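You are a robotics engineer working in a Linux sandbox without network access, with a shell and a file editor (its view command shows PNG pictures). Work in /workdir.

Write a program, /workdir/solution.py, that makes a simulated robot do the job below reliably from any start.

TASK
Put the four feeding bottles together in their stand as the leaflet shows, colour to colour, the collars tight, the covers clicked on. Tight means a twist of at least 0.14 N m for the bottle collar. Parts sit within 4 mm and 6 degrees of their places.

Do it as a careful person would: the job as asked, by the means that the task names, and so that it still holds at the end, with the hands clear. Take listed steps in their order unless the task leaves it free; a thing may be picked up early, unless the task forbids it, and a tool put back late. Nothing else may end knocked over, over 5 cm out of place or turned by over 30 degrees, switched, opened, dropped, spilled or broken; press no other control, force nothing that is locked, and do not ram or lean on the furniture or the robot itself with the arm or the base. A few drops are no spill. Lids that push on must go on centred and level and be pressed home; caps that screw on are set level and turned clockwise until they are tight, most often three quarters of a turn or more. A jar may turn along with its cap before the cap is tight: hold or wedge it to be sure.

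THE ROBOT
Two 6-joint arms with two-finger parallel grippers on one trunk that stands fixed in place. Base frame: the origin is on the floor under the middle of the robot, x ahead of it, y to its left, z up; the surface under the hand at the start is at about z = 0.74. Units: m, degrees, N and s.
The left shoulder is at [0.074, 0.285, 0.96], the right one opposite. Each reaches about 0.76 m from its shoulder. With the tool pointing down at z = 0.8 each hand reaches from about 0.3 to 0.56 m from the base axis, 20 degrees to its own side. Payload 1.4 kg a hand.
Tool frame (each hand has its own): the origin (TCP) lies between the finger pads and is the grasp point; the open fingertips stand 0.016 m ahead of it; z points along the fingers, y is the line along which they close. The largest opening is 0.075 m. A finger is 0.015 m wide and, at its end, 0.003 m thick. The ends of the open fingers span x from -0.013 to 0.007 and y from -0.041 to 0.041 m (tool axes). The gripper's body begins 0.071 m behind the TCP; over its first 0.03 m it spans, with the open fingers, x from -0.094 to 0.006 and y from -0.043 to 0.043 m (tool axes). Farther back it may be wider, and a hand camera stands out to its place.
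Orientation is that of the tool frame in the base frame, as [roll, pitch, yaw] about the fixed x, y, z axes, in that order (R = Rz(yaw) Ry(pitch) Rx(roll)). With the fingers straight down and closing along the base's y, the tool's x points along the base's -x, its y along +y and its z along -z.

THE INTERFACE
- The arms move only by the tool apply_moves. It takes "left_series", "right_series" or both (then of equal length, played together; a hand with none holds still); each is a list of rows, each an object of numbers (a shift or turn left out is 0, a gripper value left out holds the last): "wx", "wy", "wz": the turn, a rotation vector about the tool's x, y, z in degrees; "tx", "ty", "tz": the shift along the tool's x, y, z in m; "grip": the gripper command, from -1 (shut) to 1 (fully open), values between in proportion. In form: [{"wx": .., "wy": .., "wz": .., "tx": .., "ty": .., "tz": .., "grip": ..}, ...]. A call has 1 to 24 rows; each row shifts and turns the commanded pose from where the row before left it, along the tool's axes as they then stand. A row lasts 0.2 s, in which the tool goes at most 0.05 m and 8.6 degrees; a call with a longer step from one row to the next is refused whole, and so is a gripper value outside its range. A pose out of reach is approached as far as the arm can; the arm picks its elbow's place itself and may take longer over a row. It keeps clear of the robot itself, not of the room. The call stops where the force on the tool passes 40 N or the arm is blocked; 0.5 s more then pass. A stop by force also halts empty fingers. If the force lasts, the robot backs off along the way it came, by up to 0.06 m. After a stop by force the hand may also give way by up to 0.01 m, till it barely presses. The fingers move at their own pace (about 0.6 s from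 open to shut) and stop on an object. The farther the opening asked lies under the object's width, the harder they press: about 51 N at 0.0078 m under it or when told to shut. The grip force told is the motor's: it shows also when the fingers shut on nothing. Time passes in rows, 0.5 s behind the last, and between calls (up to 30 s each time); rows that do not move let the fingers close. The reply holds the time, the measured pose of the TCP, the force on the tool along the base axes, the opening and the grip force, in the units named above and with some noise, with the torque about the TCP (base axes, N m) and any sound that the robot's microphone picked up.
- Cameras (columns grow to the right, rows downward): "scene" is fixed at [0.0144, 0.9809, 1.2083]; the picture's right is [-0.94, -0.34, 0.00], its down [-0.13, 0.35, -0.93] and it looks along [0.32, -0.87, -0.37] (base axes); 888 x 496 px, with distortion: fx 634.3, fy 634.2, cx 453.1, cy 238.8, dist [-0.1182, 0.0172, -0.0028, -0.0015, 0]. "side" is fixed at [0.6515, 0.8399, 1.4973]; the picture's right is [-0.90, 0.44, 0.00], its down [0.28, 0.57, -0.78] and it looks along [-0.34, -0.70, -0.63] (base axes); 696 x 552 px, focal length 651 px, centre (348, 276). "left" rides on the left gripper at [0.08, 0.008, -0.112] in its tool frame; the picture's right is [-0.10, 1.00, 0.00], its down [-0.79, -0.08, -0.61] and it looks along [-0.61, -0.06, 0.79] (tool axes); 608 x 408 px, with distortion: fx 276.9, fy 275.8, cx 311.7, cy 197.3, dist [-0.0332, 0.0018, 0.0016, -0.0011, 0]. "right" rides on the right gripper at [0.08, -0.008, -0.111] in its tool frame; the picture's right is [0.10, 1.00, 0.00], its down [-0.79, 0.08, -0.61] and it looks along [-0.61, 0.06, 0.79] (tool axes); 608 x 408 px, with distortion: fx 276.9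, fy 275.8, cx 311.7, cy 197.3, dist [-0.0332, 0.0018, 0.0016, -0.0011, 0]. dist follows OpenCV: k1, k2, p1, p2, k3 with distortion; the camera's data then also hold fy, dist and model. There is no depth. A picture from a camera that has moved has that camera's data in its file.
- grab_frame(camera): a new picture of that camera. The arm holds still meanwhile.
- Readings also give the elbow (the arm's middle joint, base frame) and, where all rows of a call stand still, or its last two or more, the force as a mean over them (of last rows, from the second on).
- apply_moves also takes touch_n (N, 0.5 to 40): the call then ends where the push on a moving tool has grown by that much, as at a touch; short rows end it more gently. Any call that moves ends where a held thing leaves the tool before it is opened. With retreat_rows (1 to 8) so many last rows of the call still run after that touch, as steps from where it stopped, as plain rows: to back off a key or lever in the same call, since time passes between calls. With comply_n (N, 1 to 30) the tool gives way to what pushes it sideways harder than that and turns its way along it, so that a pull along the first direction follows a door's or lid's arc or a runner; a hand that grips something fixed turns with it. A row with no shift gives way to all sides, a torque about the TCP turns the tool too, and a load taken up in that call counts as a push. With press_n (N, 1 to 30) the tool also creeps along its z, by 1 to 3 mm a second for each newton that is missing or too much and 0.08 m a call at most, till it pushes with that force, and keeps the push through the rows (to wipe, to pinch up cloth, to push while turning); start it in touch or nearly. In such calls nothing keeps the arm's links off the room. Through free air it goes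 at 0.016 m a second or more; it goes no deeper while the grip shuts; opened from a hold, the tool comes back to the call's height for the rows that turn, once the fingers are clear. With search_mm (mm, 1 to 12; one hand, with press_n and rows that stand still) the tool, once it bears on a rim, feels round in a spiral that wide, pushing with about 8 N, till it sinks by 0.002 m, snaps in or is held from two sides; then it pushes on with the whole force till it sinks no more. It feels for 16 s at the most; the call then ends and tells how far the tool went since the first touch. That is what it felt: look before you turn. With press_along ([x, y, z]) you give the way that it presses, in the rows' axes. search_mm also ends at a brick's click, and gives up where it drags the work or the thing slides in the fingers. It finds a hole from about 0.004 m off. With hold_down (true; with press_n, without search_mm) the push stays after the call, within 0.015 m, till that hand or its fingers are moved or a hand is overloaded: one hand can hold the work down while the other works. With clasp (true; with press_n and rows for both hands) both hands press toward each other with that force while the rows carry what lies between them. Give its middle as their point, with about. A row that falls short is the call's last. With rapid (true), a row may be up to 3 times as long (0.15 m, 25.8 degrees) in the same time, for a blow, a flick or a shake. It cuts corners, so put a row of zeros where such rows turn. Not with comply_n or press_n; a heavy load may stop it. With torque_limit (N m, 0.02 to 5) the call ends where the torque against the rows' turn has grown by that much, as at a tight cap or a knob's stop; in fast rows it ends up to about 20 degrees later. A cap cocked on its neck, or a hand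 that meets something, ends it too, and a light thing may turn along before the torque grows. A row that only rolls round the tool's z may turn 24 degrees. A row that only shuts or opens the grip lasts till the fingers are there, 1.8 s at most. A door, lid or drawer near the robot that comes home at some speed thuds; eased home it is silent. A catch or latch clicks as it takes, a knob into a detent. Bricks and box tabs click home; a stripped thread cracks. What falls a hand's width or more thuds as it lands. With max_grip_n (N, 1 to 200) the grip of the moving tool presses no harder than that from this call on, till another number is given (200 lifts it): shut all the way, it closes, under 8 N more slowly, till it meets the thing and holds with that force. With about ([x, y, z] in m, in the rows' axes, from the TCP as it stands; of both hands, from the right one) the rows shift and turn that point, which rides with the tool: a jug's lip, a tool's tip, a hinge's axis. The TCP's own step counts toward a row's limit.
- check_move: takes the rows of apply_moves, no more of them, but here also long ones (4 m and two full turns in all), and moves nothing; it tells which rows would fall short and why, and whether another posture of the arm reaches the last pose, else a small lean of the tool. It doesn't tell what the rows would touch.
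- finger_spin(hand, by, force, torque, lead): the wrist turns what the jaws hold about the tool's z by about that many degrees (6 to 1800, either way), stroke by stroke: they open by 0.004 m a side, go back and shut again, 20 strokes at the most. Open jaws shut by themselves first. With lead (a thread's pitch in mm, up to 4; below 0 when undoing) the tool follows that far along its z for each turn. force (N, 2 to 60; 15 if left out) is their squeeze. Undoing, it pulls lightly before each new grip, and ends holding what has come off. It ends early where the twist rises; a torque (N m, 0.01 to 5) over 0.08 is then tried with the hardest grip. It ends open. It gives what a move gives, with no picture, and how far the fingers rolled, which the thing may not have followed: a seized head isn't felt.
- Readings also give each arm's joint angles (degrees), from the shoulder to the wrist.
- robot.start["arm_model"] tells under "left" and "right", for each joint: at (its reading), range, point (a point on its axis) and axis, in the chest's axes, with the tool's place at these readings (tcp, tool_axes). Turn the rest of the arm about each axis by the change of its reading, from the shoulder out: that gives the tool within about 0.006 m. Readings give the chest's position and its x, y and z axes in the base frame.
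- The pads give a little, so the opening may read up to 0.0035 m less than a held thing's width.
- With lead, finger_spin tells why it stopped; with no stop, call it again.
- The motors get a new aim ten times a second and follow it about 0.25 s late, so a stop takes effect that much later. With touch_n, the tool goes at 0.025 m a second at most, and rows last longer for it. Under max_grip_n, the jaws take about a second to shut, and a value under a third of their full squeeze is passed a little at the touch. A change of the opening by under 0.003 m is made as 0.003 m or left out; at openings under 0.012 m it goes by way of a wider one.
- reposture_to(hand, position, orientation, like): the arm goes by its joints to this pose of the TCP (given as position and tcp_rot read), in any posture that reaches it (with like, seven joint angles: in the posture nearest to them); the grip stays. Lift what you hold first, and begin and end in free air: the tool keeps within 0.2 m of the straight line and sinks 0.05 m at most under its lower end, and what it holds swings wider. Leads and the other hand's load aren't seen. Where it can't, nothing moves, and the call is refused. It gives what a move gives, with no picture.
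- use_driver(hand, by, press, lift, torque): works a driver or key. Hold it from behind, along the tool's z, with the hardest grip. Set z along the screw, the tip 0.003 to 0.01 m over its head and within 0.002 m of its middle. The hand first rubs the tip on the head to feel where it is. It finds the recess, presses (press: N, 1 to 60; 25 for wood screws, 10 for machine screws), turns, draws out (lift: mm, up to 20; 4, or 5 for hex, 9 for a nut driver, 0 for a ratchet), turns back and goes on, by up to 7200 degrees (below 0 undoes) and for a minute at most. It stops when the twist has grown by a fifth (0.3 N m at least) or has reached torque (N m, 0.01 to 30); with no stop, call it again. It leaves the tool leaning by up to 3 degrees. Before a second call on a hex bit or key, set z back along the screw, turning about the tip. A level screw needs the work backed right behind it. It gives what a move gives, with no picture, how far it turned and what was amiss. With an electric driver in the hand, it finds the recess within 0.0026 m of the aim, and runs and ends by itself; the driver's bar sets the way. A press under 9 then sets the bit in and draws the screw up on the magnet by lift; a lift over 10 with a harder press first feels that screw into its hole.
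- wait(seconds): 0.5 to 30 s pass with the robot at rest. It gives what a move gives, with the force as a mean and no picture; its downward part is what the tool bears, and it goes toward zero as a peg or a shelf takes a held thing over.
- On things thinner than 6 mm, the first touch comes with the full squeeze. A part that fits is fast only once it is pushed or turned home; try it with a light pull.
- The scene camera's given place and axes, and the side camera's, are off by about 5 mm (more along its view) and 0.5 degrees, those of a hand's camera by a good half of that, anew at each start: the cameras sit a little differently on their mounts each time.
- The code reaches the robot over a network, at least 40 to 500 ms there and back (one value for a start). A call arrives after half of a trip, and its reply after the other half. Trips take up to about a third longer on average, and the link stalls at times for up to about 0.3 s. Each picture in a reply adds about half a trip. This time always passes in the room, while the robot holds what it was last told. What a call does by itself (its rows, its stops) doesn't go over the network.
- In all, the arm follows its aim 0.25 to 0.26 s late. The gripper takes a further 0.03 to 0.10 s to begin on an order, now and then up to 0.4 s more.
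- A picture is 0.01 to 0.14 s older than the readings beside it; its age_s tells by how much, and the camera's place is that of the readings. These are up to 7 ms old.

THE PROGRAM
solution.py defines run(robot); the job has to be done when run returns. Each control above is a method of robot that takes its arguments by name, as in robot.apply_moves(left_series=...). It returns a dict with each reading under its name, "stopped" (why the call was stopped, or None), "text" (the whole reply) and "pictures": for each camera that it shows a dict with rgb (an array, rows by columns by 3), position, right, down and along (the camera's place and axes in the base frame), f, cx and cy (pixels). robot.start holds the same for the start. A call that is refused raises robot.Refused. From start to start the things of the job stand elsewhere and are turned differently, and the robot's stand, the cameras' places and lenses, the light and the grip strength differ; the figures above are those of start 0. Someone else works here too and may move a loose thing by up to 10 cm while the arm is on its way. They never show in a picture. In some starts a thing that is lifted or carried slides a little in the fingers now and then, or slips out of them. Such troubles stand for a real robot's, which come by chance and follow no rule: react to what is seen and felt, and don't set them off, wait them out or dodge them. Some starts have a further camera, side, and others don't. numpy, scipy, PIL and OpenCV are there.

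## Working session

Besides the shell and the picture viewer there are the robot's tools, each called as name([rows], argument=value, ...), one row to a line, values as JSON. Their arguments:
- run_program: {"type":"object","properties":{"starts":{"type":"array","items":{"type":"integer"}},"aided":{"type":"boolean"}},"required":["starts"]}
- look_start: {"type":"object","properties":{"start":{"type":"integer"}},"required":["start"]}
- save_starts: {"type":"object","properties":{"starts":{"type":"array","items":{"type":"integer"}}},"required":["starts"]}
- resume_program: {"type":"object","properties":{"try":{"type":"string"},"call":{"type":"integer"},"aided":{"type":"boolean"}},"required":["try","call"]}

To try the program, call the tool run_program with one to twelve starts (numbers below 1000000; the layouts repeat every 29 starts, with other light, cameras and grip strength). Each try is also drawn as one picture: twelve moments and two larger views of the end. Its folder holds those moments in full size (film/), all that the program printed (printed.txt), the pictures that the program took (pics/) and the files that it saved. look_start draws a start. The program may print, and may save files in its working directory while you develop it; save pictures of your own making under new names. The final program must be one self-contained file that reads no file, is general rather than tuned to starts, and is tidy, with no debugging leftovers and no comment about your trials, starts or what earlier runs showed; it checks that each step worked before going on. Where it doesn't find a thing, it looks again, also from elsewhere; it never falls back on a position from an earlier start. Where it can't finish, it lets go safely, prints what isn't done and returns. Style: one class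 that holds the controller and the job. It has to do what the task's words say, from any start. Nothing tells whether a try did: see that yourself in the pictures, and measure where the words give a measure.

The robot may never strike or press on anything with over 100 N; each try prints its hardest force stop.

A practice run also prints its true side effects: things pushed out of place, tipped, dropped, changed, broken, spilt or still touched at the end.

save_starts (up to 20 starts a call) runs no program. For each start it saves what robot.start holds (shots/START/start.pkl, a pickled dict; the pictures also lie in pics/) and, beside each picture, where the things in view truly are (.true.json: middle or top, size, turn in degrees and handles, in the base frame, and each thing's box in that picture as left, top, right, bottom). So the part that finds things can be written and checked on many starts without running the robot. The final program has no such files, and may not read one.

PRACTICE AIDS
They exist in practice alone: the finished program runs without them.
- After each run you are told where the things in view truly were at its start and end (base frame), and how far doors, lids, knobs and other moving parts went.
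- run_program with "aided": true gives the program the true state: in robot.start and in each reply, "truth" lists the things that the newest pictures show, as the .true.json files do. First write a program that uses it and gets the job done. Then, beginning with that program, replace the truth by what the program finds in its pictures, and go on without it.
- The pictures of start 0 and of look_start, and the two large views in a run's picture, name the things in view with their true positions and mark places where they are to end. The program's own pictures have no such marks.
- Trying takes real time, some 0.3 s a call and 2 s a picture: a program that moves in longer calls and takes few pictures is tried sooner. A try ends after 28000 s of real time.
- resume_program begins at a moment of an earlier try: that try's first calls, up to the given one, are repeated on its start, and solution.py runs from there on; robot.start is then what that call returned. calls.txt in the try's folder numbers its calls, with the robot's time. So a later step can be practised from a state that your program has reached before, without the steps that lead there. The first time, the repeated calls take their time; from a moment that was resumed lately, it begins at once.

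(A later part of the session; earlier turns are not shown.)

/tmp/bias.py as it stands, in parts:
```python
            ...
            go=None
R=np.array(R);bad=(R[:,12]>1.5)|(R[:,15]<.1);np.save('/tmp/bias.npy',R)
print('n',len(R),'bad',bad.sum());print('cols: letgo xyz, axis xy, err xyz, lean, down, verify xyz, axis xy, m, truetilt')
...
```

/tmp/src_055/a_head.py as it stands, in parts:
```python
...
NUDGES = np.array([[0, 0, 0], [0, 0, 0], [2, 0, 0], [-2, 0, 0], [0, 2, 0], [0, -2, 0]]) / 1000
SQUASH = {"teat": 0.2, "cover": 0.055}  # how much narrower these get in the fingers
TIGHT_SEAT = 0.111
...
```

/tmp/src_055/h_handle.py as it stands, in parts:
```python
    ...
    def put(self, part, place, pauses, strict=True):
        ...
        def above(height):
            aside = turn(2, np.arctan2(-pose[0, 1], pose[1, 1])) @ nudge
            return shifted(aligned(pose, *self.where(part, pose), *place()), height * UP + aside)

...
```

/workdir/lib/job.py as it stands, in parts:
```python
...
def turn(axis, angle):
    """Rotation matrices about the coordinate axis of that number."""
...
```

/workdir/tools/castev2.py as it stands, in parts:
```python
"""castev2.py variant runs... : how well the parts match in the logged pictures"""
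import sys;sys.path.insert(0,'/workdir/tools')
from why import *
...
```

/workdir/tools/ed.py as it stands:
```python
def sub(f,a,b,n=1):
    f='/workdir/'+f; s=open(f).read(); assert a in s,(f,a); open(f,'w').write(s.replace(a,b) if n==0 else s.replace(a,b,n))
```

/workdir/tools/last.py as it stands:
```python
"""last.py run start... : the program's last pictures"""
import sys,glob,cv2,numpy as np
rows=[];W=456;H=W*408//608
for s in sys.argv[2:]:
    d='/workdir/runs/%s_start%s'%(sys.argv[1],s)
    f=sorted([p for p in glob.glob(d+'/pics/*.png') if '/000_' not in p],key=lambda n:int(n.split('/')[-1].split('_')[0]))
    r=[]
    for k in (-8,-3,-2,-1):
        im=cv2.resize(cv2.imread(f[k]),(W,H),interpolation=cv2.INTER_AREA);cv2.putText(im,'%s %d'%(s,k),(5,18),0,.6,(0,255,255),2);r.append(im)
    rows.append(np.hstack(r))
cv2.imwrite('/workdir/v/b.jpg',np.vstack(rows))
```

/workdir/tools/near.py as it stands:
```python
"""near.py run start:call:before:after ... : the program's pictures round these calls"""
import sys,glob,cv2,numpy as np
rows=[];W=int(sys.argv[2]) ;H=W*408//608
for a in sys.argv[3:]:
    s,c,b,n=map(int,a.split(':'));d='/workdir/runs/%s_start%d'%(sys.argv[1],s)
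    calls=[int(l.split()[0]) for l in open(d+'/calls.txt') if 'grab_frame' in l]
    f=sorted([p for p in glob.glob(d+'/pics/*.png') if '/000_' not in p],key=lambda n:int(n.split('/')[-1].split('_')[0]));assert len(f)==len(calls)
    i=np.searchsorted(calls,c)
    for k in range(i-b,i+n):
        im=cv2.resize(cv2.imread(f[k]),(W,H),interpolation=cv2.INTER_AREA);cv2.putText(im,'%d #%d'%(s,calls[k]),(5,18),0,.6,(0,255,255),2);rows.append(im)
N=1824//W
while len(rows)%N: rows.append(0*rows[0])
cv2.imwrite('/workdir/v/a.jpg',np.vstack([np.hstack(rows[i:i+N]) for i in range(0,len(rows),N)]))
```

```bash
cd /workdir; sed -i 's/R=np.array(R);/R=np.array(R,float);/' /tmp/bias.py; python3 /tmp/bias.py 2>&1 | grep -v -i Warn
```

```text
n 192 bad 19
cols: letgo xyz, axis xy, err xyz, lean, down, verify xyz, axis xy, m, truetilt
good mean [ 0.4 -0.1 -1.1 -0.2  0.   1.3  0.  -0.6 24.9  3.5 -0.8 -0.1  0.6 -0.1  0.   0.9  1. ]
good sd   [ 1.   0.7  1.8  0.6  0.4  1.   0.9  1.1 19.4  1.   0.7  0.6  0.4  1.2  0.4  0.1  0.8]
[[  0.8  -0.5  -9.6  -0.3   0.    nan   nan   nan  87.4   nan   0.    0.    0.    0.1  -0.2   0.    nan]
 [ -0.2   0.6   1.7  -0.1   0.1   nan   nan   nan  42.8   nan   2.6   1.2   4.3  24.3  -1.2   1.    nan]
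 [ -0.7  -0.1   5.3   0.2   0.    nan   nan   nan  19.7   nan   3.8   2.4   5.2  23.8   2.5   1.    nan]
 [ -0.1  -1.1  -9.7  -0.6  -0.3   nan   nan   nan  84.3   nan   0.    0.    0.   -0.3  -0.    0.    nan]
 [  2.   -1.7   3.3  -0.5   0.2   nan   nan   nan  37.8   nan   2.7  -2.    4.4  21.   -1.5   0.9   nan]
 [  3.7  -0.3   0.7  -1.7   0.3   2.9  -0.4  -0.4  40.4   6.6   3.7  -2.7   4.   17.6 -14.2   0.9   1. ]
 [  0.1   0.4   1.8   0.1  -0.6   2.2  -0.5  -2.3  12.7   7.6   0.7   0.9   3.7  14.2   6.    0.9   0. ]
 [  0.3  -0.3  -2.2   0.3  -0.3   2.4  -1.8  -0.4  29.1   6.6   2.3  -5.1   6.5  17.5 -12.1   0.7   2. ]
 [  0.6   0.4  -1.8   0.    0.3   0.7   0.7  -1.8  11.7   3.2   0.    0.    1.5   6.4   1.3   0.9   1. ]
 [  2.1  -0.    1.3  -1.    0.6   0.9   0.6   0.   42.3   5.    4.2   1.6   5.1  26.1   1.2   1.    3. ]
 [  2.6  -0.    0.4  -1.1   0.4   0.8   1.5   0.1  18.2   5.4   1.9   2.3   4.9  17.1   0.6   1.    2. ]
 [ -0.   -0.1  -1.7  -0.1   0.3   1.4   1.2   0.1  29.    3.6  -0.2   0.2   1.9   4.7  -0.7   0.9   1. ]
 [  1.6  -0.3  -1.4   0.3   0.4   0.8  -0.3   0.2  28.8   2.4   0.4   0.2   1.6   3.9  -0.    0.9   1. ]
 [  1.1   0.3   0.5  -0.3   0.6   3.6   0.5   2.4  79.5   2.2   0.7   0.6   2.3   6.7   2.    0.9   1. ]
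 [  1.7   0.9  -1.   -0.3   0.1   2.6  -0.3  -3.8  17.1   7.    3.2  -4.3   4.9  18.9 -10.6   1.    1. ]
 [  1.2   0.1  -1.8  -0.9  -0.1   0.6  -0.2   0.8  36.5   3.   -0.1   0.7   1.8   4.9   0.    0.9   3. ]
 [  0.9  -0.2  -1.8  -0.4  -0.1   2.6   0.5   0.7  45.8   6.    0.    0.    0.   -0.3   0.1   0.    2. ]
 [  1.3  -2.2  -0.1   0.1   0.9   2.3   0.1   1.9  87.7   3.2   1.9   0.4   5.1  18.7  -9.8   0.9   2. ]
 [ -0.2  -0.1  -1.7   0.2   0.2   2.3  -0.2   0.   38.3   2.7   0.6   0.2   2.2   7.1  -1.2   0.8   0. ]]
-90 -10 4 0 [ -0.3  -0.1  -0.2   0.6  -0.3   0.8   1.4  -0.9 -36.7   3. ] [ 0.3  0.8  0.6  0.3  0.1  1.6  0.4  0.4 23.1  0.2]
-10 10 17 0 [-0.3  0.  -0.5  0.4 -0.   2.   0.4 -1.8  2.3  4.5] [0.7 0.5 1.6 0.6 0.4 1.  0.7 1.  3.7 0.9]
10 25 82 5 [ 0.1 -0.1 -1.1 -0.1  0.1  1.5 -0.1 -1.2 17.8  3.8] [0.8 0.7 2.1 0.5 0.3 0.9 0.8 1.  4.3 1.2]
25 40 51 6 [ 1.  -0.1 -1.2 -0.4  0.   1.  -0.1  0.  32.1  3.3] [0.9 0.7 1.6 0.5 0.4 1.  1.1 0.7 3.8 1.1]
40 55 25 4 [ 1.1 -0.1 -1.  -0.5  0.   1.1  0.   0.1 45.8  3.5] [0.9 0.8 1.4 0.5 0.3 0.9 0.5 0.7 3.3 1.2]
55 120 13 4 [ 0.8 -0.3 -1.6 -0.5  0.3  2.   0.2  1.1 74.5  2.5] [ 1.   0.9  4.4  0.5  0.4  1.1  0.6  1.  15.2  0.8]
```

```bash
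cd /workdir; cat > /tmp/e2.py <<'E'
import sys;sys.path.insert(0,'/workdir/tools')
from ed import sub
sub('src/h_handle.py','''np.arctan2(-pose[0, 1], pose[1, 1])) @ nudge
''','''np.arctan2(-pose[0, 1], pose[1, 1])) @ (nudge - BULGE * (part.kind == "teat"))
''')
sub('src/a_head.py','''SQUASH = {''','''BULGE = np.array([0.0015, 0, 0])  # in the same axes: how much farther off a squeezed teat is than it looks
SQUASH = {''')
E
python3 /tmp/e2.py; bash tools/build.sh; diff lib/job.py /tmp/solution_055.py; awk 'length>120' lib/job.py | wc -l; cp lib/job.py solution.py; cp solution.py /tmp/solution_057.py; python3 -c "
import solution as s,numpy as np
pose=np.diag([-1.,1,-1,1]);print(s.turn(2,np.arctan2(-pose[0,1],pose[1,1]))@(s.NUDGES[0]-s.BULGE*True))"; rm -rf __pycache__
```

```text
106d105
< BULGE = np.array([0.0015, 0, 0])  # in the same axes: how much farther off a squeezed teat is than it looks
1433c1432
<             aside = turn(2, np.arctan2(-pose[0, 1], pose[1, 1])) @ (nudge - BULGE * (part.kind == "teat"))
---
>             aside = turn(2, np.arctan2(-pose[0, 1], pose[1, 1])) @ nudge
0
[-0.0015  0.      0.    ]
```

run_program(starts=[209,224,185,186,187,188,189,190,191,192])

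```text
start 209: the program ran to its end; ended at 1693 s after 1218 calls; force stops 0; side effects: none; picture: runs/057_start209/film.png
truly, at the start (base frame, m): bottle stand middle [0.591, 0.083, 0.758], turned -91.0 degrees; feeding bottle middle [0.468, 0.106, 0.802], turned 31.0 degrees; vent tube middle [0.37, 0.208, 0.751], turned 135.0 degrees; latex teat middle [0.214, -0.132, 0.76], turned -142.0 degrees; feeding bottle middle [0.354, 0.04, 0.802], turned 73.0 degrees; vent tube middle [0.383, 0.136, 0.751], turned 96.0 degrees; latex teat middle [0.257, -0.392, 0.76], turned -165.0 degrees; feeding bottle middle [0.267, 0.305, 0.802], turned -73.0 degrees; vent tube middle [0.331, -0.142, 0.751], turned 63.0 degrees; latex teat middle [0.348, -0.075, 0.76], turned 74.0 degrees; feeding bottle middle [0.612, 0.369, 0.802], turned -163.0 degrees; vent tube middle [0.483, -0.014, 0.751], turned 2.0 degrees; latex teat middle [0.347, -0.323, 0.76], turned 7.0 degrees; bottle collar middle [0.508, -0.158, 0.75], turned 161.0 degrees; teat cover middle [0.591, -0.314, 0.765], turned -37.0 degrees; bottle collar middle [0.493, -0.552, 0.75], turned -140.0 degrees
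truly, at the end (base frame, m): bottle stand middle [0.598, 0.086, 0.758], turned -91.0 degrees; feeding bottle middle [0.604, 0.221, 0.81], turned -75.0 degrees; vent tube middle [0.604, 0.222, 0.831], turned -28.0 degrees; latex teat middle [0.603, 0.132, 0.894], turned 149.0 degrees; feeding bottle middle [0.603, 0.132, 0.81], turned -126.0 degrees; vent tube middle [0.603, 0.132, 0.831], turned -100.0 degrees; latex teat middle [0.6, -0.049, 0.894], turned -83.0 degrees; feeding bottle middle [0.601, 0.041, 0.81], turned 127.0 degrees; vent tube middle [0.6, -0.049, 0.831], turned 65.0 degrees; latex teat middle [0.604, 0.222, 0.894], turned 0.0 degrees; feeding bottle middle [0.599, -0.049, 0.81], turned 106.0 degrees; vent tube middle [0.602, 0.041, 0.831], turned 33.0 degrees; latex teat middle [0.602, 0.042, 0.894], turned 27.0 degrees; bottle collar middle [0.604, 0.221, 0.87], turned -107.0 degrees; teat cover middle [0.604, 0.221, 0.896], turned 33.0 degrees; bottle collar middle [0.603, 0.132, 0.87], turned 111.0 degrees
All four bottles are put together.

start 224: the program ran to its end; ended at 1619 s after 1108 calls; force stops 0; side effects: none; picture: runs/057_start224/film.png
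truly, at the start (base frame, m): bottle stand middle [0.478, 0.128, 0.758], turned -91.0 degrees; feeding bottle middle [0.406, 0.361, 0.802], turned -62.0 degrees; vent tube middle [0.607, 0.291, 0.751], turned -42.0 degrees; latex teat middle [0.312, 0.116, 0.76], turned -142.0 degrees; feeding bottle middle [0.685, 0.478, 0.802], turned 165.0 degrees; vent tube middle [0.317, 0.51, 0.751], turned -115.0 degrees; latex teat middle [0.376, -0.011, 0.76], turned -123.0 degrees; feeding bottle middle [0.593, 0.499, 0.802], turned -9.0 degrees; vent tube middle [0.264, 0.294, 0.753], turned -71.0 degrees; latex teat middle [0.381, 0.112, 0.76], turned -35.0 degrees; feeding bottle middle [0.591, 0.404, 0.802], turned -169.0 degrees; vent tube middle [0.305, 0.206, 0.755], turned 81.0 degrees; latex teat middle [0.7, -0.239, 0.76], turned -101.0 degrees; bottle collar middle [0.301, -0.365, 0.75], turned 71.0 degrees; teat cover middle [0.331, -0.237, 0.765], turned 162.0 degrees; bottle collar middle [0.6, 0.082, 0.75], turned -127.0 degrees
truly, at the end (base frame, m): bottle stand middle [0.481, 0.128, 0.758], turned -90.0 degrees; feeding bottle middle [0.485, 0.263, 0.81], turned -91.0 degrees; vent tube middle [0.486, 0.175, 0.831], turned 55.0 degrees; latex teat middle [0.486, 0.262, 0.894], turned 152.0 degrees; feeding bottle middle [0.485, 0.174, 0.81], turned 87.0 degrees; vent tube middle [0.486, 0.262, 0.831], turned -15.0 degrees; latex teat middle [0.485, 0.084, 0.894], turned -153.0 degrees; feeding bottle middle [0.485, 0.083, 0.81], turned -105.0 degrees; vent tube middle [0.485, 0.083, 0.831], turned 8.0 degrees; latex teat middle [0.486, 0.175, 0.894], turned -85.0 degrees; feeding bottle middle [0.487, -0.006, 0.81], turned 0.0 degrees; vent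 tube middle [0.488, -0.006, 0.831], turned 150.0 degrees; latex teat middle [0.488, -0.006, 0.894], turned 143.0 degrees; bottle collar middle [0.485, 0.263, 0.87], turned -28.0 degrees; teat cover middle [0.485, 0.263, 0.896], turned -146.0 degrees; bottle collar middle [0.485, 0.174, 0.87], turned 60.0 degrees
The teat for the green ring: the teat does not sit in its place.
All four bottles are put together.

start 185: the program ran to its end; ended at 1674 s after 1064 calls; force stops 0; side effects: none; picture: runs/057_start185/film.png
truly, at the start (base frame, m): bottle stand middle [0.465, -0.042, 0.758], turned -90.0 degrees; feeding bottle middle [0.315, 0.265, 0.802], turned 161.0 degrees; vent tube middle [0.376, 0.057, 0.759], turned 8.0 degrees; latex teat middle [0.353, -0.22, 0.76], turned 50.0 degrees; feeding bottle middle [0.537, 0.216, 0.802], turned -128.0 degrees; vent tube middle [0.599, 0.083, 0.751], turned -88.0 degrees; latex teat middle [0.276, -0.181, 0.76], turned -73.0 degrees; feeding bottle middle [0.456, 0.314, 0.802], turned -38.0 degrees; vent tube middle [0.547, -0.034, 0.751], turned 49.0 degrees; latex teat middle [0.355, -0.553, 0.76], turned -44.0 degrees; feeding bottle middle [0.719, 0.177, 0.802], turned 57.0 degrees; vent tube middle [0.605, 0.021, 0.751], turned -71.0 degrees; latex teat middle [0.361, -0.442, 0.76], turned -89.0 degrees; bottle collar middle [0.299, -0.468, 0.75], turned -160.0 degrees; teat cover middle [0.68, -0.556, 0.765], turned 91.0 degrees; bottle collar middle [0.443, -0.313, 0.75], turned -44.0 degrees
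truly, at the end (base frame, m): bottle stand middle [0.465, -0.042, 0.758], turned -90.0 degrees; feeding bottle middle [0.468, 0.094, 0.81], turned 54.0 degrees; vent tube middle [0.469, 0.095, 0.831], turned -29.0 degrees; latex teat middle [0.47, 0.004, 0.894], turned -95.0 degrees; feeding bottle middle [0.47, 0.003, 0.81], turned 17.0 degrees; vent tube middle [0.47, 0.003, 0.831], turned -12.0 degrees; latex teat middle [0.469, 0.095, 0.894], turned -110.0 degrees; feeding bottle middle [0.469, -0.087, 0.81], turned -149.0 degrees; vent tube middle [0.471, -0.178, 0.831], turned -52.0 degrees; latex teat middle [0.471, -0.178, 0.894], turned -82.0 degrees; feeding bottle middle [0.47, -0.178, 0.81], turned -92.0 degrees; vent tube middle [0.469, -0.088, 0.831], turned -27.0 degrees; latex teat middle [0.469, -0.088, 0.894], turned -101.0 degrees; bottle collar middle [0.468, 0.094, 0.87], turned -59.0 degrees; teat cover middle [0.468, 0.094, 0.896], turned 152.0 degrees; bottle collar middle [0.47, 0.003, 0.87], turned 10.0 degrees
All four bottles are put together.

start 186: the program ran to its end; ended at 1548 s after 1086 calls; force stops 0; side effects: none; picture: runs/057_start186/film.png
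truly, at the start (base frame, m): bottle stand middle [0.548, 0.015, 0.758], turned 88.0 degrees; feeding bottle middle [0.491, 0.292, 0.802], turned -86.0 degrees; vent tube middle [0.284, 0.319, 0.751], turned -123.0 degrees; latex teat middle [0.343, -0.35, 0.76], turned 84.0 degrees; feeding bottle middle [0.412, 0.306, 0.802], turned 174.0 degrees; vent tube middle [0.422, 0.202, 0.751], turned 3.0 degrees; latex teat middle [0.434, 0.002, 0.76], turned 26.0 degrees; feeding bottle middle [0.461, 0.391, 0.802], turned 45.0 degrees; vent tube middle [0.395, 0.054, 0.751], turned 112.0 degrees; latex teat middle [0.288, -0.345, 0.76], turned 6.0 degrees; feeding bottle middle [0.314, 0.483, 0.802], turned -127.0 degrees; vent tube middle [0.219, -0.172, 0.751], turned 176.0 degrees; latex teat middle [0.249, -0.22, 0.76], turned 95.0 degrees; bottle collar middle [0.437, -0.322, 0.75], turned -98.0 degrees; teat cover middle [0.404, -0.18, 0.765], turned 170.0 degrees; bottle collar middle [0.322, -0.508, 0.75], turned 101.0 degrees
truly, at the end (base frame, m): bottle stand middle [0.554, 0.014, 0.758], turned 89.0 degrees; feeding bottle middle [0.547, -0.12, 0.81], turned 25.0 degrees; vent tube middle [0.556, 0.15, 0.831], turned -73.0 degrees; latex teat middle [0.547, -0.12, 0.894], turned 175.0 degrees; feeding bottle middle [0.55, -0.03, 0.81], turned 58.0 degrees; vent tube middle [0.55, 0.06, 0.831], turned -161.0 degrees; latex teat middle [0.556, 0.15, 0.894], turned -94.0 degrees; feeding bottle middle [0.551, 0.06, 0.81], turned 110.0 degrees; vent tube middle [0.549, -0.03, 0.831], turned 19.0 degrees; latex teat middle [0.549, -0.03, 0.894], turned -108.0 degrees; feeding bottle middle [0.555, 0.15, 0.81], turned -6.0 degrees; vent tube middle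 [0.547, -0.12, 0.831], turned -131.0 degrees; latex teat middle [0.55, 0.06, 0.894], turned -74.0 degrees; bottle collar middle [0.547, -0.12, 0.87], turned -116.0 degrees; teat cover middle [0.547, -0.12, 0.896], turned 170.0 degrees; bottle collar middle [0.55, -0.03, 0.87], turned -146.0 degrees
All four bottles are put together.

start 187: the program ran to its end; ended at 1493 s after 909 calls; force stops 0; side effects: none; picture: runs/057_start187/film.png
truly, at the start (base frame, m): bottle stand middle [0.397, 0.132, 0.758], turned -92.0 degrees; feeding bottle middle [0.543, 0.519, 0.802], turned 17.0 degrees; vent tube middle [0.578, 0.328, 0.751], turned -150.0 degrees; latex teat middle [0.246, 0.08, 0.76], turned 40.0 degrees; feeding bottle middle [0.438, 0.414, 0.802], turned -11.0 degrees; vent tube middle [0.512, 0.319, 0.751], turned -144.0 degrees; latex teat middle [0.405, -0.29, 0.76], turned -80.0 degrees; feeding bottle middle [0.536, 0.21, 0.802], turned 86.0 degrees; vent tube middle [0.342, 0.191, 0.751], turned -176.0 degrees; latex teat middle [0.293, 0.012, 0.76], turned 65.0 degrees; feeding bottle middle [0.587, 0.44, 0.802], turned -77.0 degrees; vent tube middle [0.576, 0.086, 0.751], turned -101.0 degrees; latex teat middle [0.24, -0.2, 0.76], turned 7.0 degrees; bottle collar middle [0.427, -0.123, 0.75], turned 60.0 degrees; teat cover middle [0.645, -0.077, 0.765], turned 132.0 degrees; bottle collar middle [0.494, 0.053, 0.75], turned 102.0 degrees
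truly, at the end (base frame, m): bottle stand middle [0.397, 0.132, 0.758], turned -92.0 degrees; feeding bottle middle [0.406, 0.267, 0.81], turned -124.0 degrees; vent tube middle [0.406, 0.268, 0.831], turned -67.0 degrees; latex teat middle [0.406, 0.268, 0.894], turned -47.0 degrees; feeding bottle middle [0.403, 0.176, 0.81], turned 168.0 degrees; vent tube middle [0.403, 0.176, 0.831], turned -36.0 degrees; latex teat middle [0.396, -0.002, 0.894], turned -107.0 degrees; feeding bottle middle [0.4, 0.087, 0.81], turned -61.0 degrees; vent tube middle [0.4, 0.087, 0.831], turned -155.0 degrees; latex teat middle [0.403, 0.176, 0.894], turned 74.0 degrees; feeding bottle middle [0.396, -0.002, 0.81], turned 145.0 degrees; vent tube middle [0.396, -0.003, 0.831], turned 40.0 degrees; latex teat middle [0.4, 0.087, 0.894], turned -59.0 degrees; bottle collar middle [0.406, 0.267, 0.87], turned 171.0 degrees; teat cover middle [0.406, 0.267, 0.896], turned 172.0 degrees; bottle collar middle [0.403, 0.176, 0.87], turned -119.0 degrees
All four bottles are put together.

start 188: the program ran to its end; ended at 1500 s after 1058 calls; force stops 0; side effects: none; picture: runs/057_start188/film.png
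truly, at the start (base frame, m): bottle stand middle [0.417, 0.117, 0.758], turned -79.0 degrees; feeding bottle middle [0.472, 0.639, 0.802], turned -106.0 degrees; vent tube middle [0.213, 0.439, 0.75], turned 113.0 degrees; latex teat middle [0.258, -0.093, 0.76], turned -103.0 degrees; feeding bottle middle [0.527, 0.541, 0.802], turned -160.0 degrees; vent tube middle [0.251, 0.511, 0.751], turned -174.0 degrees; latex teat middle [0.279, -0.168, 0.76], turned 49.0 degrees; feeding bottle middle [0.567, 0.341, 0.802], turned -140.0 degrees; vent tube middle [0.391, 0.403, 0.751], turned -59.0 degrees; latex teat middle [0.296, 0.099, 0.76], turned -83.0 degrees; feeding bottle middle [0.392, 0.492, 0.802], turned 55.0 degrees; vent tube middle [0.572, 0.247, 0.751], turned 10.0 degrees; latex teat middle [0.306, -0.251, 0.76], turned 180.0 degrees; bottle collar middle [0.381, -0.198, 0.75], turned -99.0 degrees; teat cover middle [0.566, -0.118, 0.765], turned -120.0 degrees; bottle collar middle [0.225, 0.008, 0.75], turned -12.0 degrees
truly, at the end (base frame, m): bottle stand middle [0.417, 0.117, 0.758], turned -79.0 degrees; feeding bottle middle [0.396, 0.251, 0.81], turned 119.0 degrees; vent tube middle [0.412, 0.164, 0.831], turned -145.0 degrees; latex teat middle [0.412, 0.164, 0.894], turned -161.0 degrees; feeding bottle middle [0.413, 0.164, 0.81], turned 7.0 degrees; vent tube middle [0.396, 0.251, 0.831], turned 56.0 degrees; latex teat middle [0.428, 0.076, 0.894], turned -46.0 degrees; feeding bottle middle [0.429, 0.075, 0.81], turned 67.0 degrees; vent tube middle [0.429, 0.076, 0.831], turned -7.0 degrees; latex teat middle [0.396, 0.251, 0.894], turned -152.0 degrees; feeding bottle middle [0.446, -0.014, 0.81], turned -110.0 degrees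; vent tube middle [0.445, -0.014, 0.831], turned -54.0 degrees; latex teat middle [0.445, -0.015, 0.894], turned 112.0 degrees; bottle collar middle [0.396, 0.251, 0.87], turned 52.0 degrees; teat cover middle [0.396, 0.251, 0.896], turned -70.0 degrees; bottle collar middle [0.413, 0.164, 0.87], turned -153.0 degrees
The vent for the yellow ring: it does not go down on its place.
All four bottles are put together.

start 189: the program ran to its end; ended at 1981 s after 1049 calls; force stops 0; side effects: none; picture: runs/057_start189/film.png
truly, at the start (base frame, m): bottle stand middle [0.418, 0.112, 0.758], turned -94.0 degrees; feeding bottle middle [0.577, 0.454, 0.802], turned -44.0 degrees; vent tube middle [0.22, 0.113, 0.751], turned -165.0 degrees; latex teat middle [0.214, 0.019, 0.76], turned 72.0 degrees; feeding bottle middle [0.511, 0.359, 0.802], turned -16.0 degrees; vent tube middle [0.316, 0.063, 0.751], turned 103.0 degrees; latex teat middle [0.605, 0.075, 0.76], turned -147.0 degrees; feeding bottle middle [0.283, 0.423, 0.802], turned -171.0 degrees; vent tube middle [0.214, 0.328, 0.754], turned 107.0 degrees; latex teat middle [0.257, -0.175, 0.76], turned 43.0 degrees; feeding bottle middle [0.412, 0.38, 0.802], turned 144.0 degrees; vent tube middle [0.533, 0.161, 0.751], turned 68.0 degrees; latex teat middle [0.524, -0.271, 0.76], turned -98.0 degrees; bottle collar middle [0.31, -0.005, 0.75], turned 134.0 degrees; teat cover middle [0.605, -0.002, 0.765], turned -45.0 degrees; bottle collar middle [0.291, -0.255, 0.75], turned 159.0 degrees
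truly, at the end (base frame, m): bottle stand middle [0.418, 0.112, 0.758], turned -94.0 degrees; feeding bottle middle [0.431, 0.247, 0.81], turned 178.0 degrees; vent tube middle [0.419, 0.065, 0.831], turned 11.0 degrees; latex teat middle [0.423, 0.157, 0.894], turned 60.0 degrees; feeding bottle middle [0.424, 0.157, 0.81], turned -165.0 degrees; vent tube middle [0.414, -0.025, 0.831], turned 125.0 degrees; latex teat middle [0.431, 0.247, 0.894], turned 140.0 degrees; feeding bottle middle [0.419, 0.066, 0.81], turned -6.0 degrees; vent tube middle [0.431, 0.248, 0.831], turned -65.0 degrees; latex teat middle [0.42, 0.065, 0.894], turned 45.0 degrees; feeding bottle middle [0.413, -0.024, 0.81], turned 20.0 degrees; vent tube middle [0.424, 0.158, 0.831], turned -73.0 degrees; latex teat middle [0.414, -0.024, 0.894], turned -122.0 degrees; bottle collar middle [0.431, 0.247, 0.87], turned -82.0 degrees; teat cover middle [0.431, 0.247, 0.896], turned 5.0 degrees; bottle collar middle [0.424, 0.157, 0.87], turned -52.0 degrees
All four bottles are put together.

start 190: the program ran to its end; ended at 1625 s after 1025 calls; force stops 0; side effects: none; picture: runs/057_start190/film.png
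truly, at the start (base frame, m): bottle stand middle [0.462, -0.029, 0.758], turned -92.0 degrees; feeding bottle middle [0.371, 0.332, 0.802], turned -51.0 degrees; vent tube middle [0.325, 0.051, 0.755], turned 105.0 degrees; latex teat middle [0.206, 0.102, 0.76], turned 78.0 degrees; feeding bottle middle [0.474, 0.263, 0.802], turned 6.0 degrees; vent tube middle [0.324, 0.422, 0.751], turned 82.0 degrees; latex teat middle [0.315, -0.08, 0.76], turned -170.0 degrees; feeding bottle middle [0.643, 0.352, 0.802], turned -23.0 degrees; vent tube middle [0.219, 0.234, 0.75], turned 60.0 degrees; latex teat middle [0.297, -0.336, 0.76], turned -7.0 degrees; feeding bottle middle [0.246, 0.298, 0.802], turned -170.0 degrees; vent tube middle [0.562, 0.035, 0.751], turned 163.0 degrees; latex teat middle [0.242, -0.109, 0.76], turned -2.0 degrees; bottle collar middle [0.661, -0.328, 0.75], turned 169.0 degrees; teat cover middle [0.339, -0.452, 0.765], turned -165.0 degrees; bottle collar middle [0.522, -0.28, 0.75], turned 145.0 degrees
truly, at the end (base frame, m): bottle stand middle [0.462, -0.03, 0.758], turned -92.0 degrees; feeding bottle middle [0.471, 0.106, 0.81], turned -170.0 degrees; vent tube middle [0.465, -0.074, 0.831], turned -115.0 degrees; latex teat middle [0.471, 0.106, 0.894], turned 137.0 degrees; feeding bottle middle [0.469, 0.015, 0.81], turned -157.0 degrees; vent tube middle [0.471, 0.106, 0.831], turned 34.0 degrees; latex teat middle [0.468, 0.016, 0.894], turned 78.0 degrees; feeding bottle middle [0.465, -0.075, 0.81], turned 48.0 degrees; vent tube middle [0.468, 0.016, 0.831], turned 46.0 degrees; latex teat middle [0.462, -0.165, 0.894], turned -46.0 degrees; feeding bottle middle [0.462, -0.164, 0.81], turned 43.0 degrees; vent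 tube middle [0.462, -0.165, 0.831], turned -1.0 degrees; latex teat middle [0.465, -0.075, 0.894], turned 65.0 degrees; bottle collar middle [0.471, 0.106, 0.87], turned -16.0 degrees; teat cover middle [0.471, 0.106, 0.896], turned -15.0 degrees; bottle collar middle [0.469, 0.015, 0.87], turned -131.0 degrees
The vent for the blue ring: it is not where it was.
The vent for the blue ring: it is not where it was.
The teat for the pink ring: it is not where it was.
All four bottles are put together.

start 191: the program ran to its end; ended at 1502 s after 1032 calls; force stops 0; side effects: none; picture: runs/057_start191/film.png
truly, at the start (base frame, m): bottle stand middle [0.476, 0.0, 0.758], turned -90.0 degrees; feeding bottle middle [0.482, 0.314, 0.802], turned -25.0 degrees; vent tube middle [0.412, 0.376, 0.751], turned 163.0 degrees; latex teat middle [0.356, -0.284, 0.76], turned 45.0 degrees; feeding bottle middle [0.564, 0.104, 0.802], turned 179.0 degrees; vent tube middle [0.615, 0.006, 0.751], turned -73.0 degrees; latex teat middle [0.533, -0.362, 0.76], turned -179.0 degrees; feeding bottle middle [0.638, 0.171, 0.802], turned -22.0 degrees; vent tube middle [0.576, 0.236, 0.751], turned -136.0 degrees; latex teat middle [0.274, -0.275, 0.76], turned -98.0 degrees; feeding bottle middle [0.368, 0.279, 0.802], turned 69.0 degrees; vent tube middle [0.382, 0.049, 0.755], turned -97.0 degrees; latex teat middle [0.358, -0.104, 0.76], turned 149.0 degrees; bottle collar middle [0.378, -0.472, 0.75], turned 98.0 degrees; teat cover middle [0.628, -0.5, 0.765], turned 18.0 degrees; bottle collar middle [0.62, -0.252, 0.75], turned 2.0 degrees
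truly, at the end (base frame, m): bottle stand middle [0.476, -0.001, 0.758], turned -90.0 degrees; feeding bottle middle [0.48, 0.134, 0.81], turned -159.0 degrees; latex teat middle [0.482, -0.044, 0.894], turned 122.0 degrees; feeding bottle middle [0.48, 0.044, 0.81], turned 119.0 degrees; vent tube middle [0.481, -0.137, 0.831], turned 37.0 degrees; latex teat middle [0.482, -0.137, 0.894], turned 161.0 degrees; feeding bottle middle [0.481, -0.045, 0.81], turned -126.0 degrees; vent tube middle [0.48, 0.044, 0.831], turned 53.0 degrees; latex teat middle [0.48, 0.044, 0.894], turned -133.0 degrees; feeding bottle middle [0.481, -0.136, 0.81], turned -79.0 degrees; vent tube middle [0.482, -0.044, 0.831], turned 103.0 degrees; latex teat middle [0.479, 0.134, 0.894], turned 134.0 degrees; bottle collar middle [0.48, 0.134, 0.87], turned -4.0 degrees; teat cover middle [0.48, 0.134, 0.896], turned 77.0 degrees; bottle collar middle [0.48, 0.044, 0.87], turned 129.0 degrees; teat cover middle [0.48, 0.044, 0.896], turned 126.0 degrees
The bottle for the blue ring: the left arm was stopped: stopped in row 3 (left hand): the held thing left the tool; the commanded pose is now the measured one.
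The left hand is not free yet: the left hand does not get to its place.
The left hand is not free yet: the left hand does not get to its place.
The left hand is not free yet: the left hand does not get to its place.
All four bottles are put together.

start 192: the program ran to its end; ended at 1637 s after 1058 calls; force stops 0; side effects: none; picture: runs/057_start192/film.png
truly, at the start (base frame, m): bottle stand middle [0.463, 0.075, 0.758], turned -94.0 degrees; feeding bottle middle [0.657, 0.111, 0.802], turned -39.0 degrees; vent tube middle [0.638, 0.249, 0.751], turned -138.0 degrees; latex teat middle [0.45, -0.23, 0.76], turned 113.0 degrees; feeding bottle middle [0.502, 0.311, 0.802], turned -80.0 degrees; vent tube middle [0.543, 0.14, 0.751], turned 34.0 degrees; latex teat middle [0.33, -0.22, 0.76], turned 7.0 degrees; feeding bottle middle [0.308, 0.478, 0.802], turned -180.0 degrees; vent tube middle [0.57, 0.182, 0.751], turned 160.0 degrees; latex teat middle [0.557, -0.183, 0.76], turned -49.0 degrees; feeding bottle middle [0.493, 0.539, 0.802], turned 110.0 degrees; vent tube middle [0.277, 0.079, 0.751], turned 87.0 degrees; latex teat middle [0.273, -0.109, 0.76], turned 77.0 degrees; bottle collar middle [0.362, -0.42, 0.75], turned 121.0 degrees; teat cover middle [0.658, -0.244, 0.765], turned 32.0 degrees; bottle collar middle [0.603, -0.039, 0.75], turned 103.0 degrees
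truly, at the end (base frame, m): bottle stand middle [0.463, 0.075, 0.758], turned -94.0 degrees; feeding bottle middle [0.475, 0.211, 0.81], turned -156.0 degrees; vent tube middle [0.476, 0.211, 0.831], turned -60.0 degrees; latex teat middle [0.457, -0.061, 0.894], turned 51.0 degrees; feeding bottle middle [0.469, 0.121, 0.81], turned 97.0 degrees; vent tube middle [0.468, 0.121, 0.831], turned 35.0 degrees; latex teat middle [0.464, 0.032, 0.894], turned -128.0 degrees; feeding bottle middle [0.464, 0.031, 0.81], turned -5.0 degrees; vent tube middle [0.464, 0.032, 0.831], turned -32.0 degrees; latex teat middle [0.468, 0.121, 0.894], turned -113.0 degrees; feeding bottle middle [0.458, -0.06, 0.81], turned -43.0 degrees; vent tube middle [0.457, -0.061, 0.831], turned -31.0 degrees; latex teat middle [0.476, 0.211, 0.894], turned 5.0 degrees; bottle collar middle [0.475, 0.211, 0.87], turned -124.0 degrees; teat cover middle [0.475, 0.211, 0.896], turned 82.0 degrees; bottle collar middle [0.469, 0.121, 0.87], turned 170.0 degrees
The vent for the pink ring: the left arm has not arrived.
The collar for the pink ring: the hand cannot put it there.
The collar for the yellow ring: it is not where it was.
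All four bottles are put together.
```

```bash
cd /workdir; cmp solution.py /tmp/solution_057.py && echo same; python3 tools/last.py 057 209 224 185 186 187 188 189 190 191 192; python3 - <<'E'
import cv2,numpy as np
b=cv2.imread('/workdir/v/b.jpg');H=b.shape[0]//10
r=[b[i*H:(i+1)*H,456:] for i in range(10)]
r=[np.hstack([x[:,:456],x[:,912:]]) for x in r]
cv2.imwrite('/workdir/v/b.jpg',np.vstack([np.hstack(r[i:i+2]) for i in range(0,10,2)]))
E
W=$(grep wait runs/057_start191/calls.txt | head -1 | cut -d' ' -f1); grep wait runs/057_start191/calls.txt | awk '{printf "%s ", $1}'; python3 tools/near.py 057 304 191:$W:4:14 191:400:9:15
```

```text
same
89 97 104 112 
```

View /workdir/v/b.jpg

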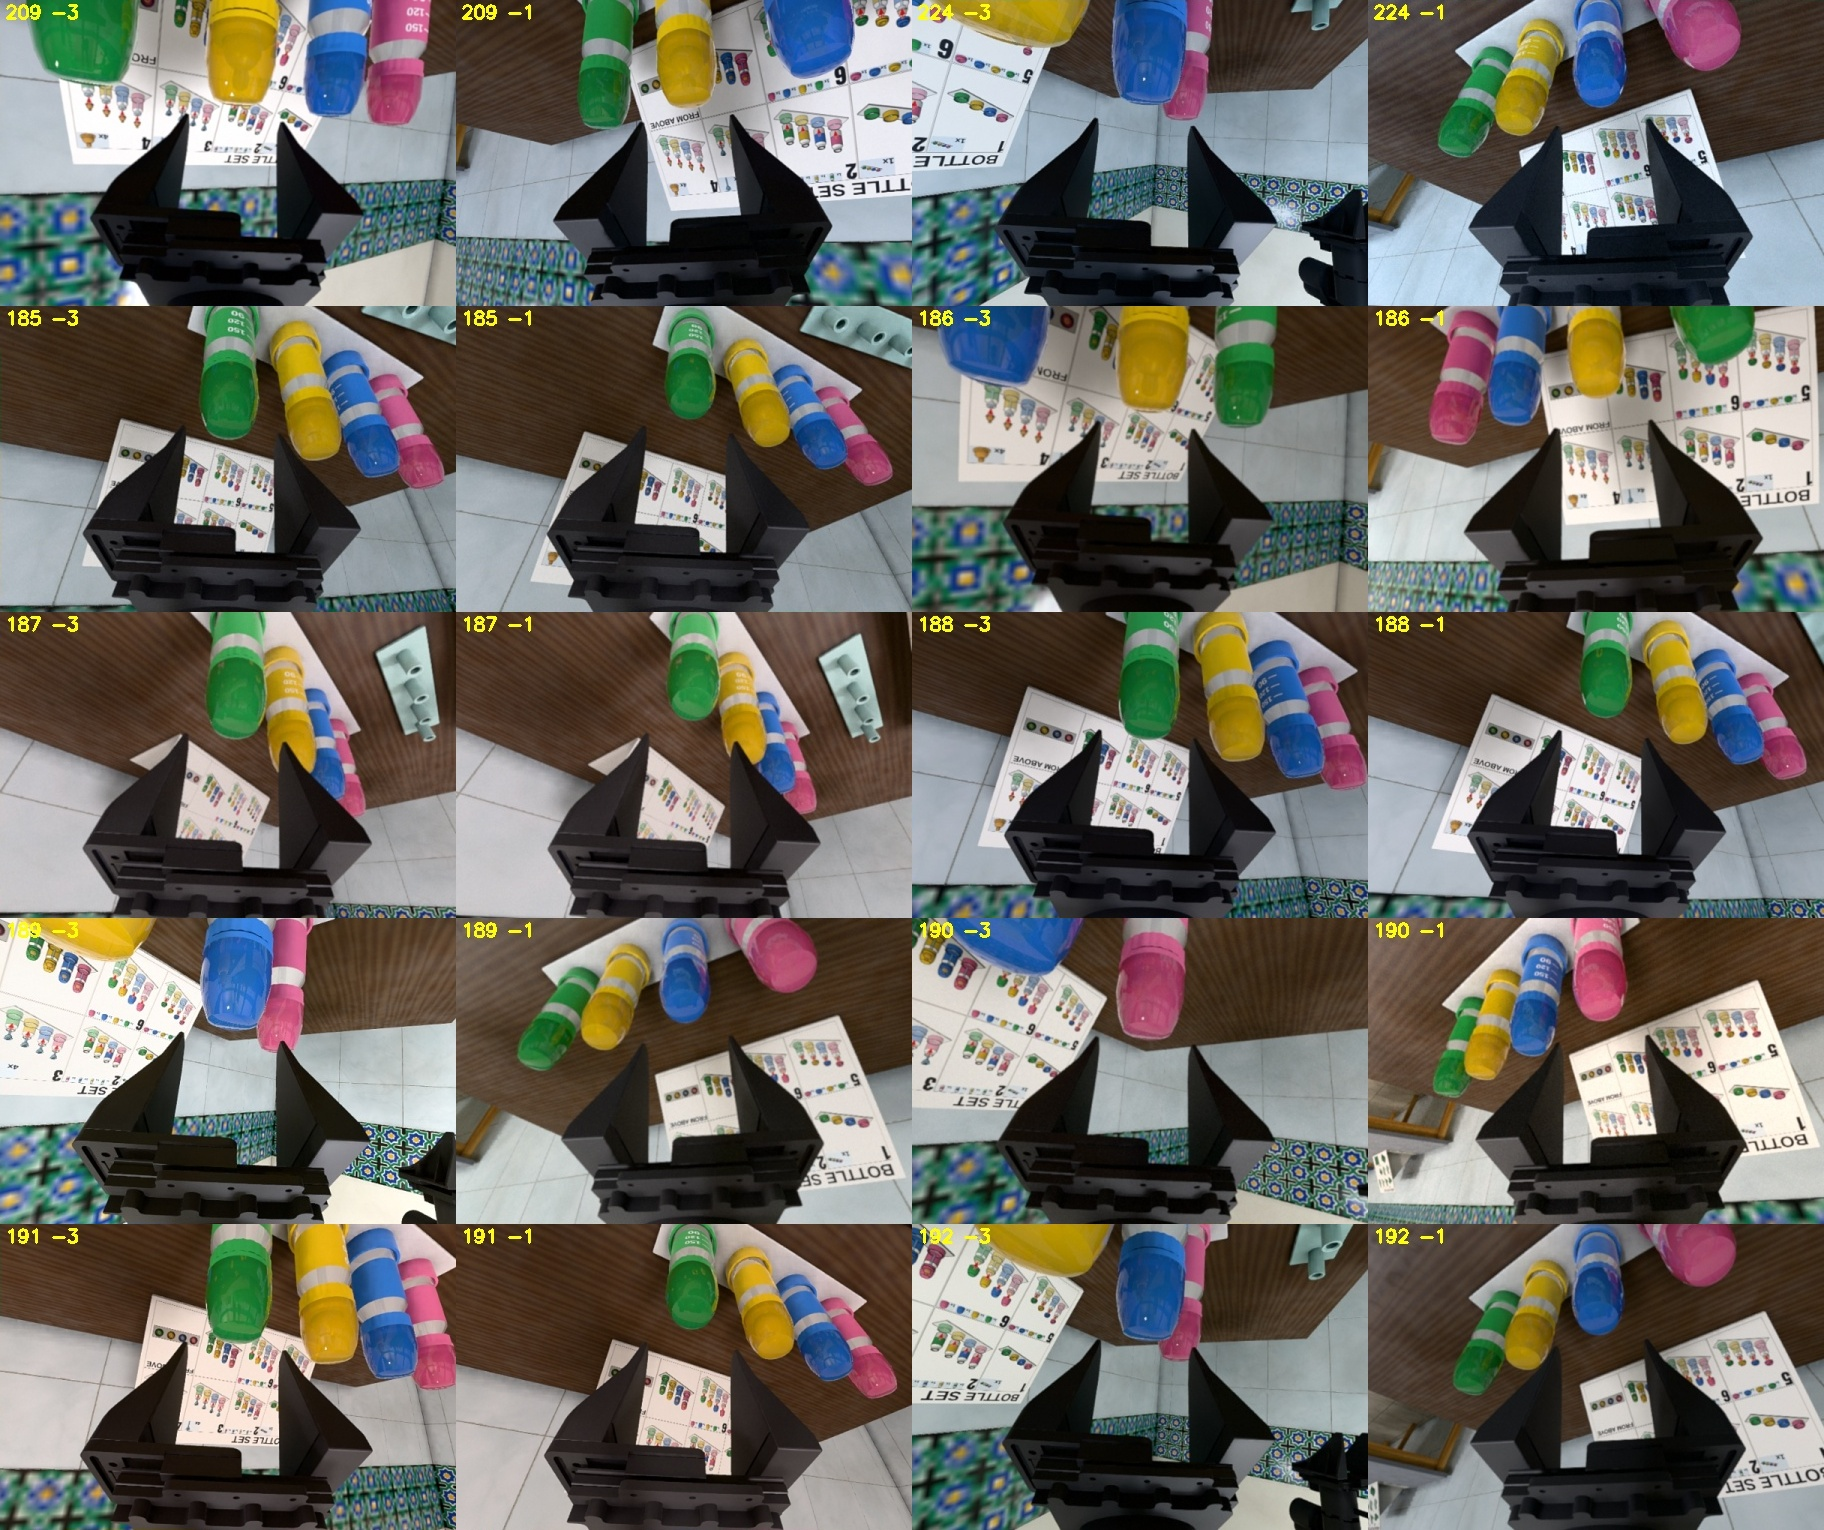

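View /workdir/v/a.jpg

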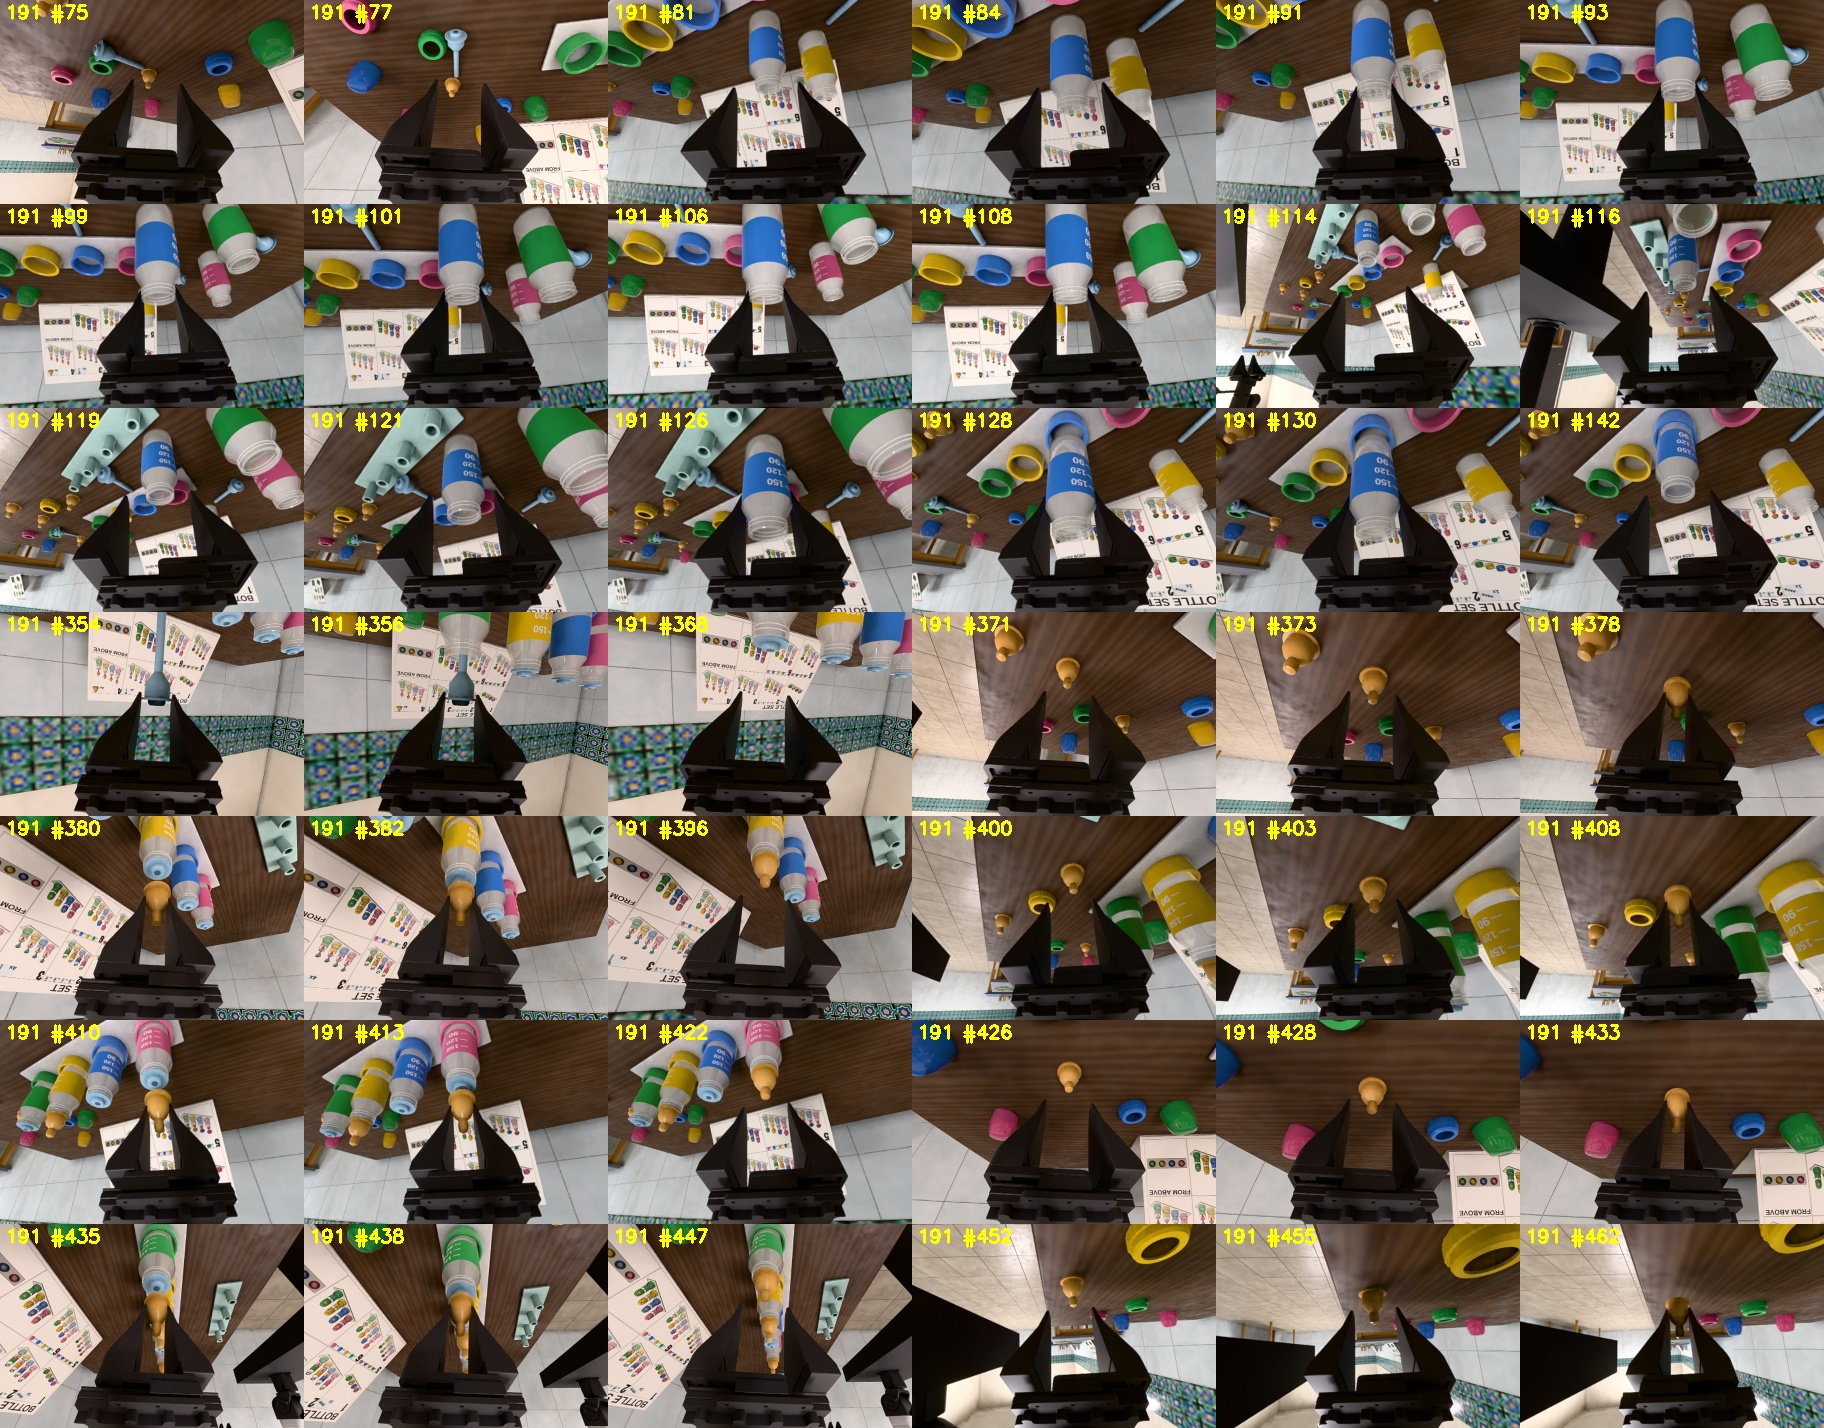

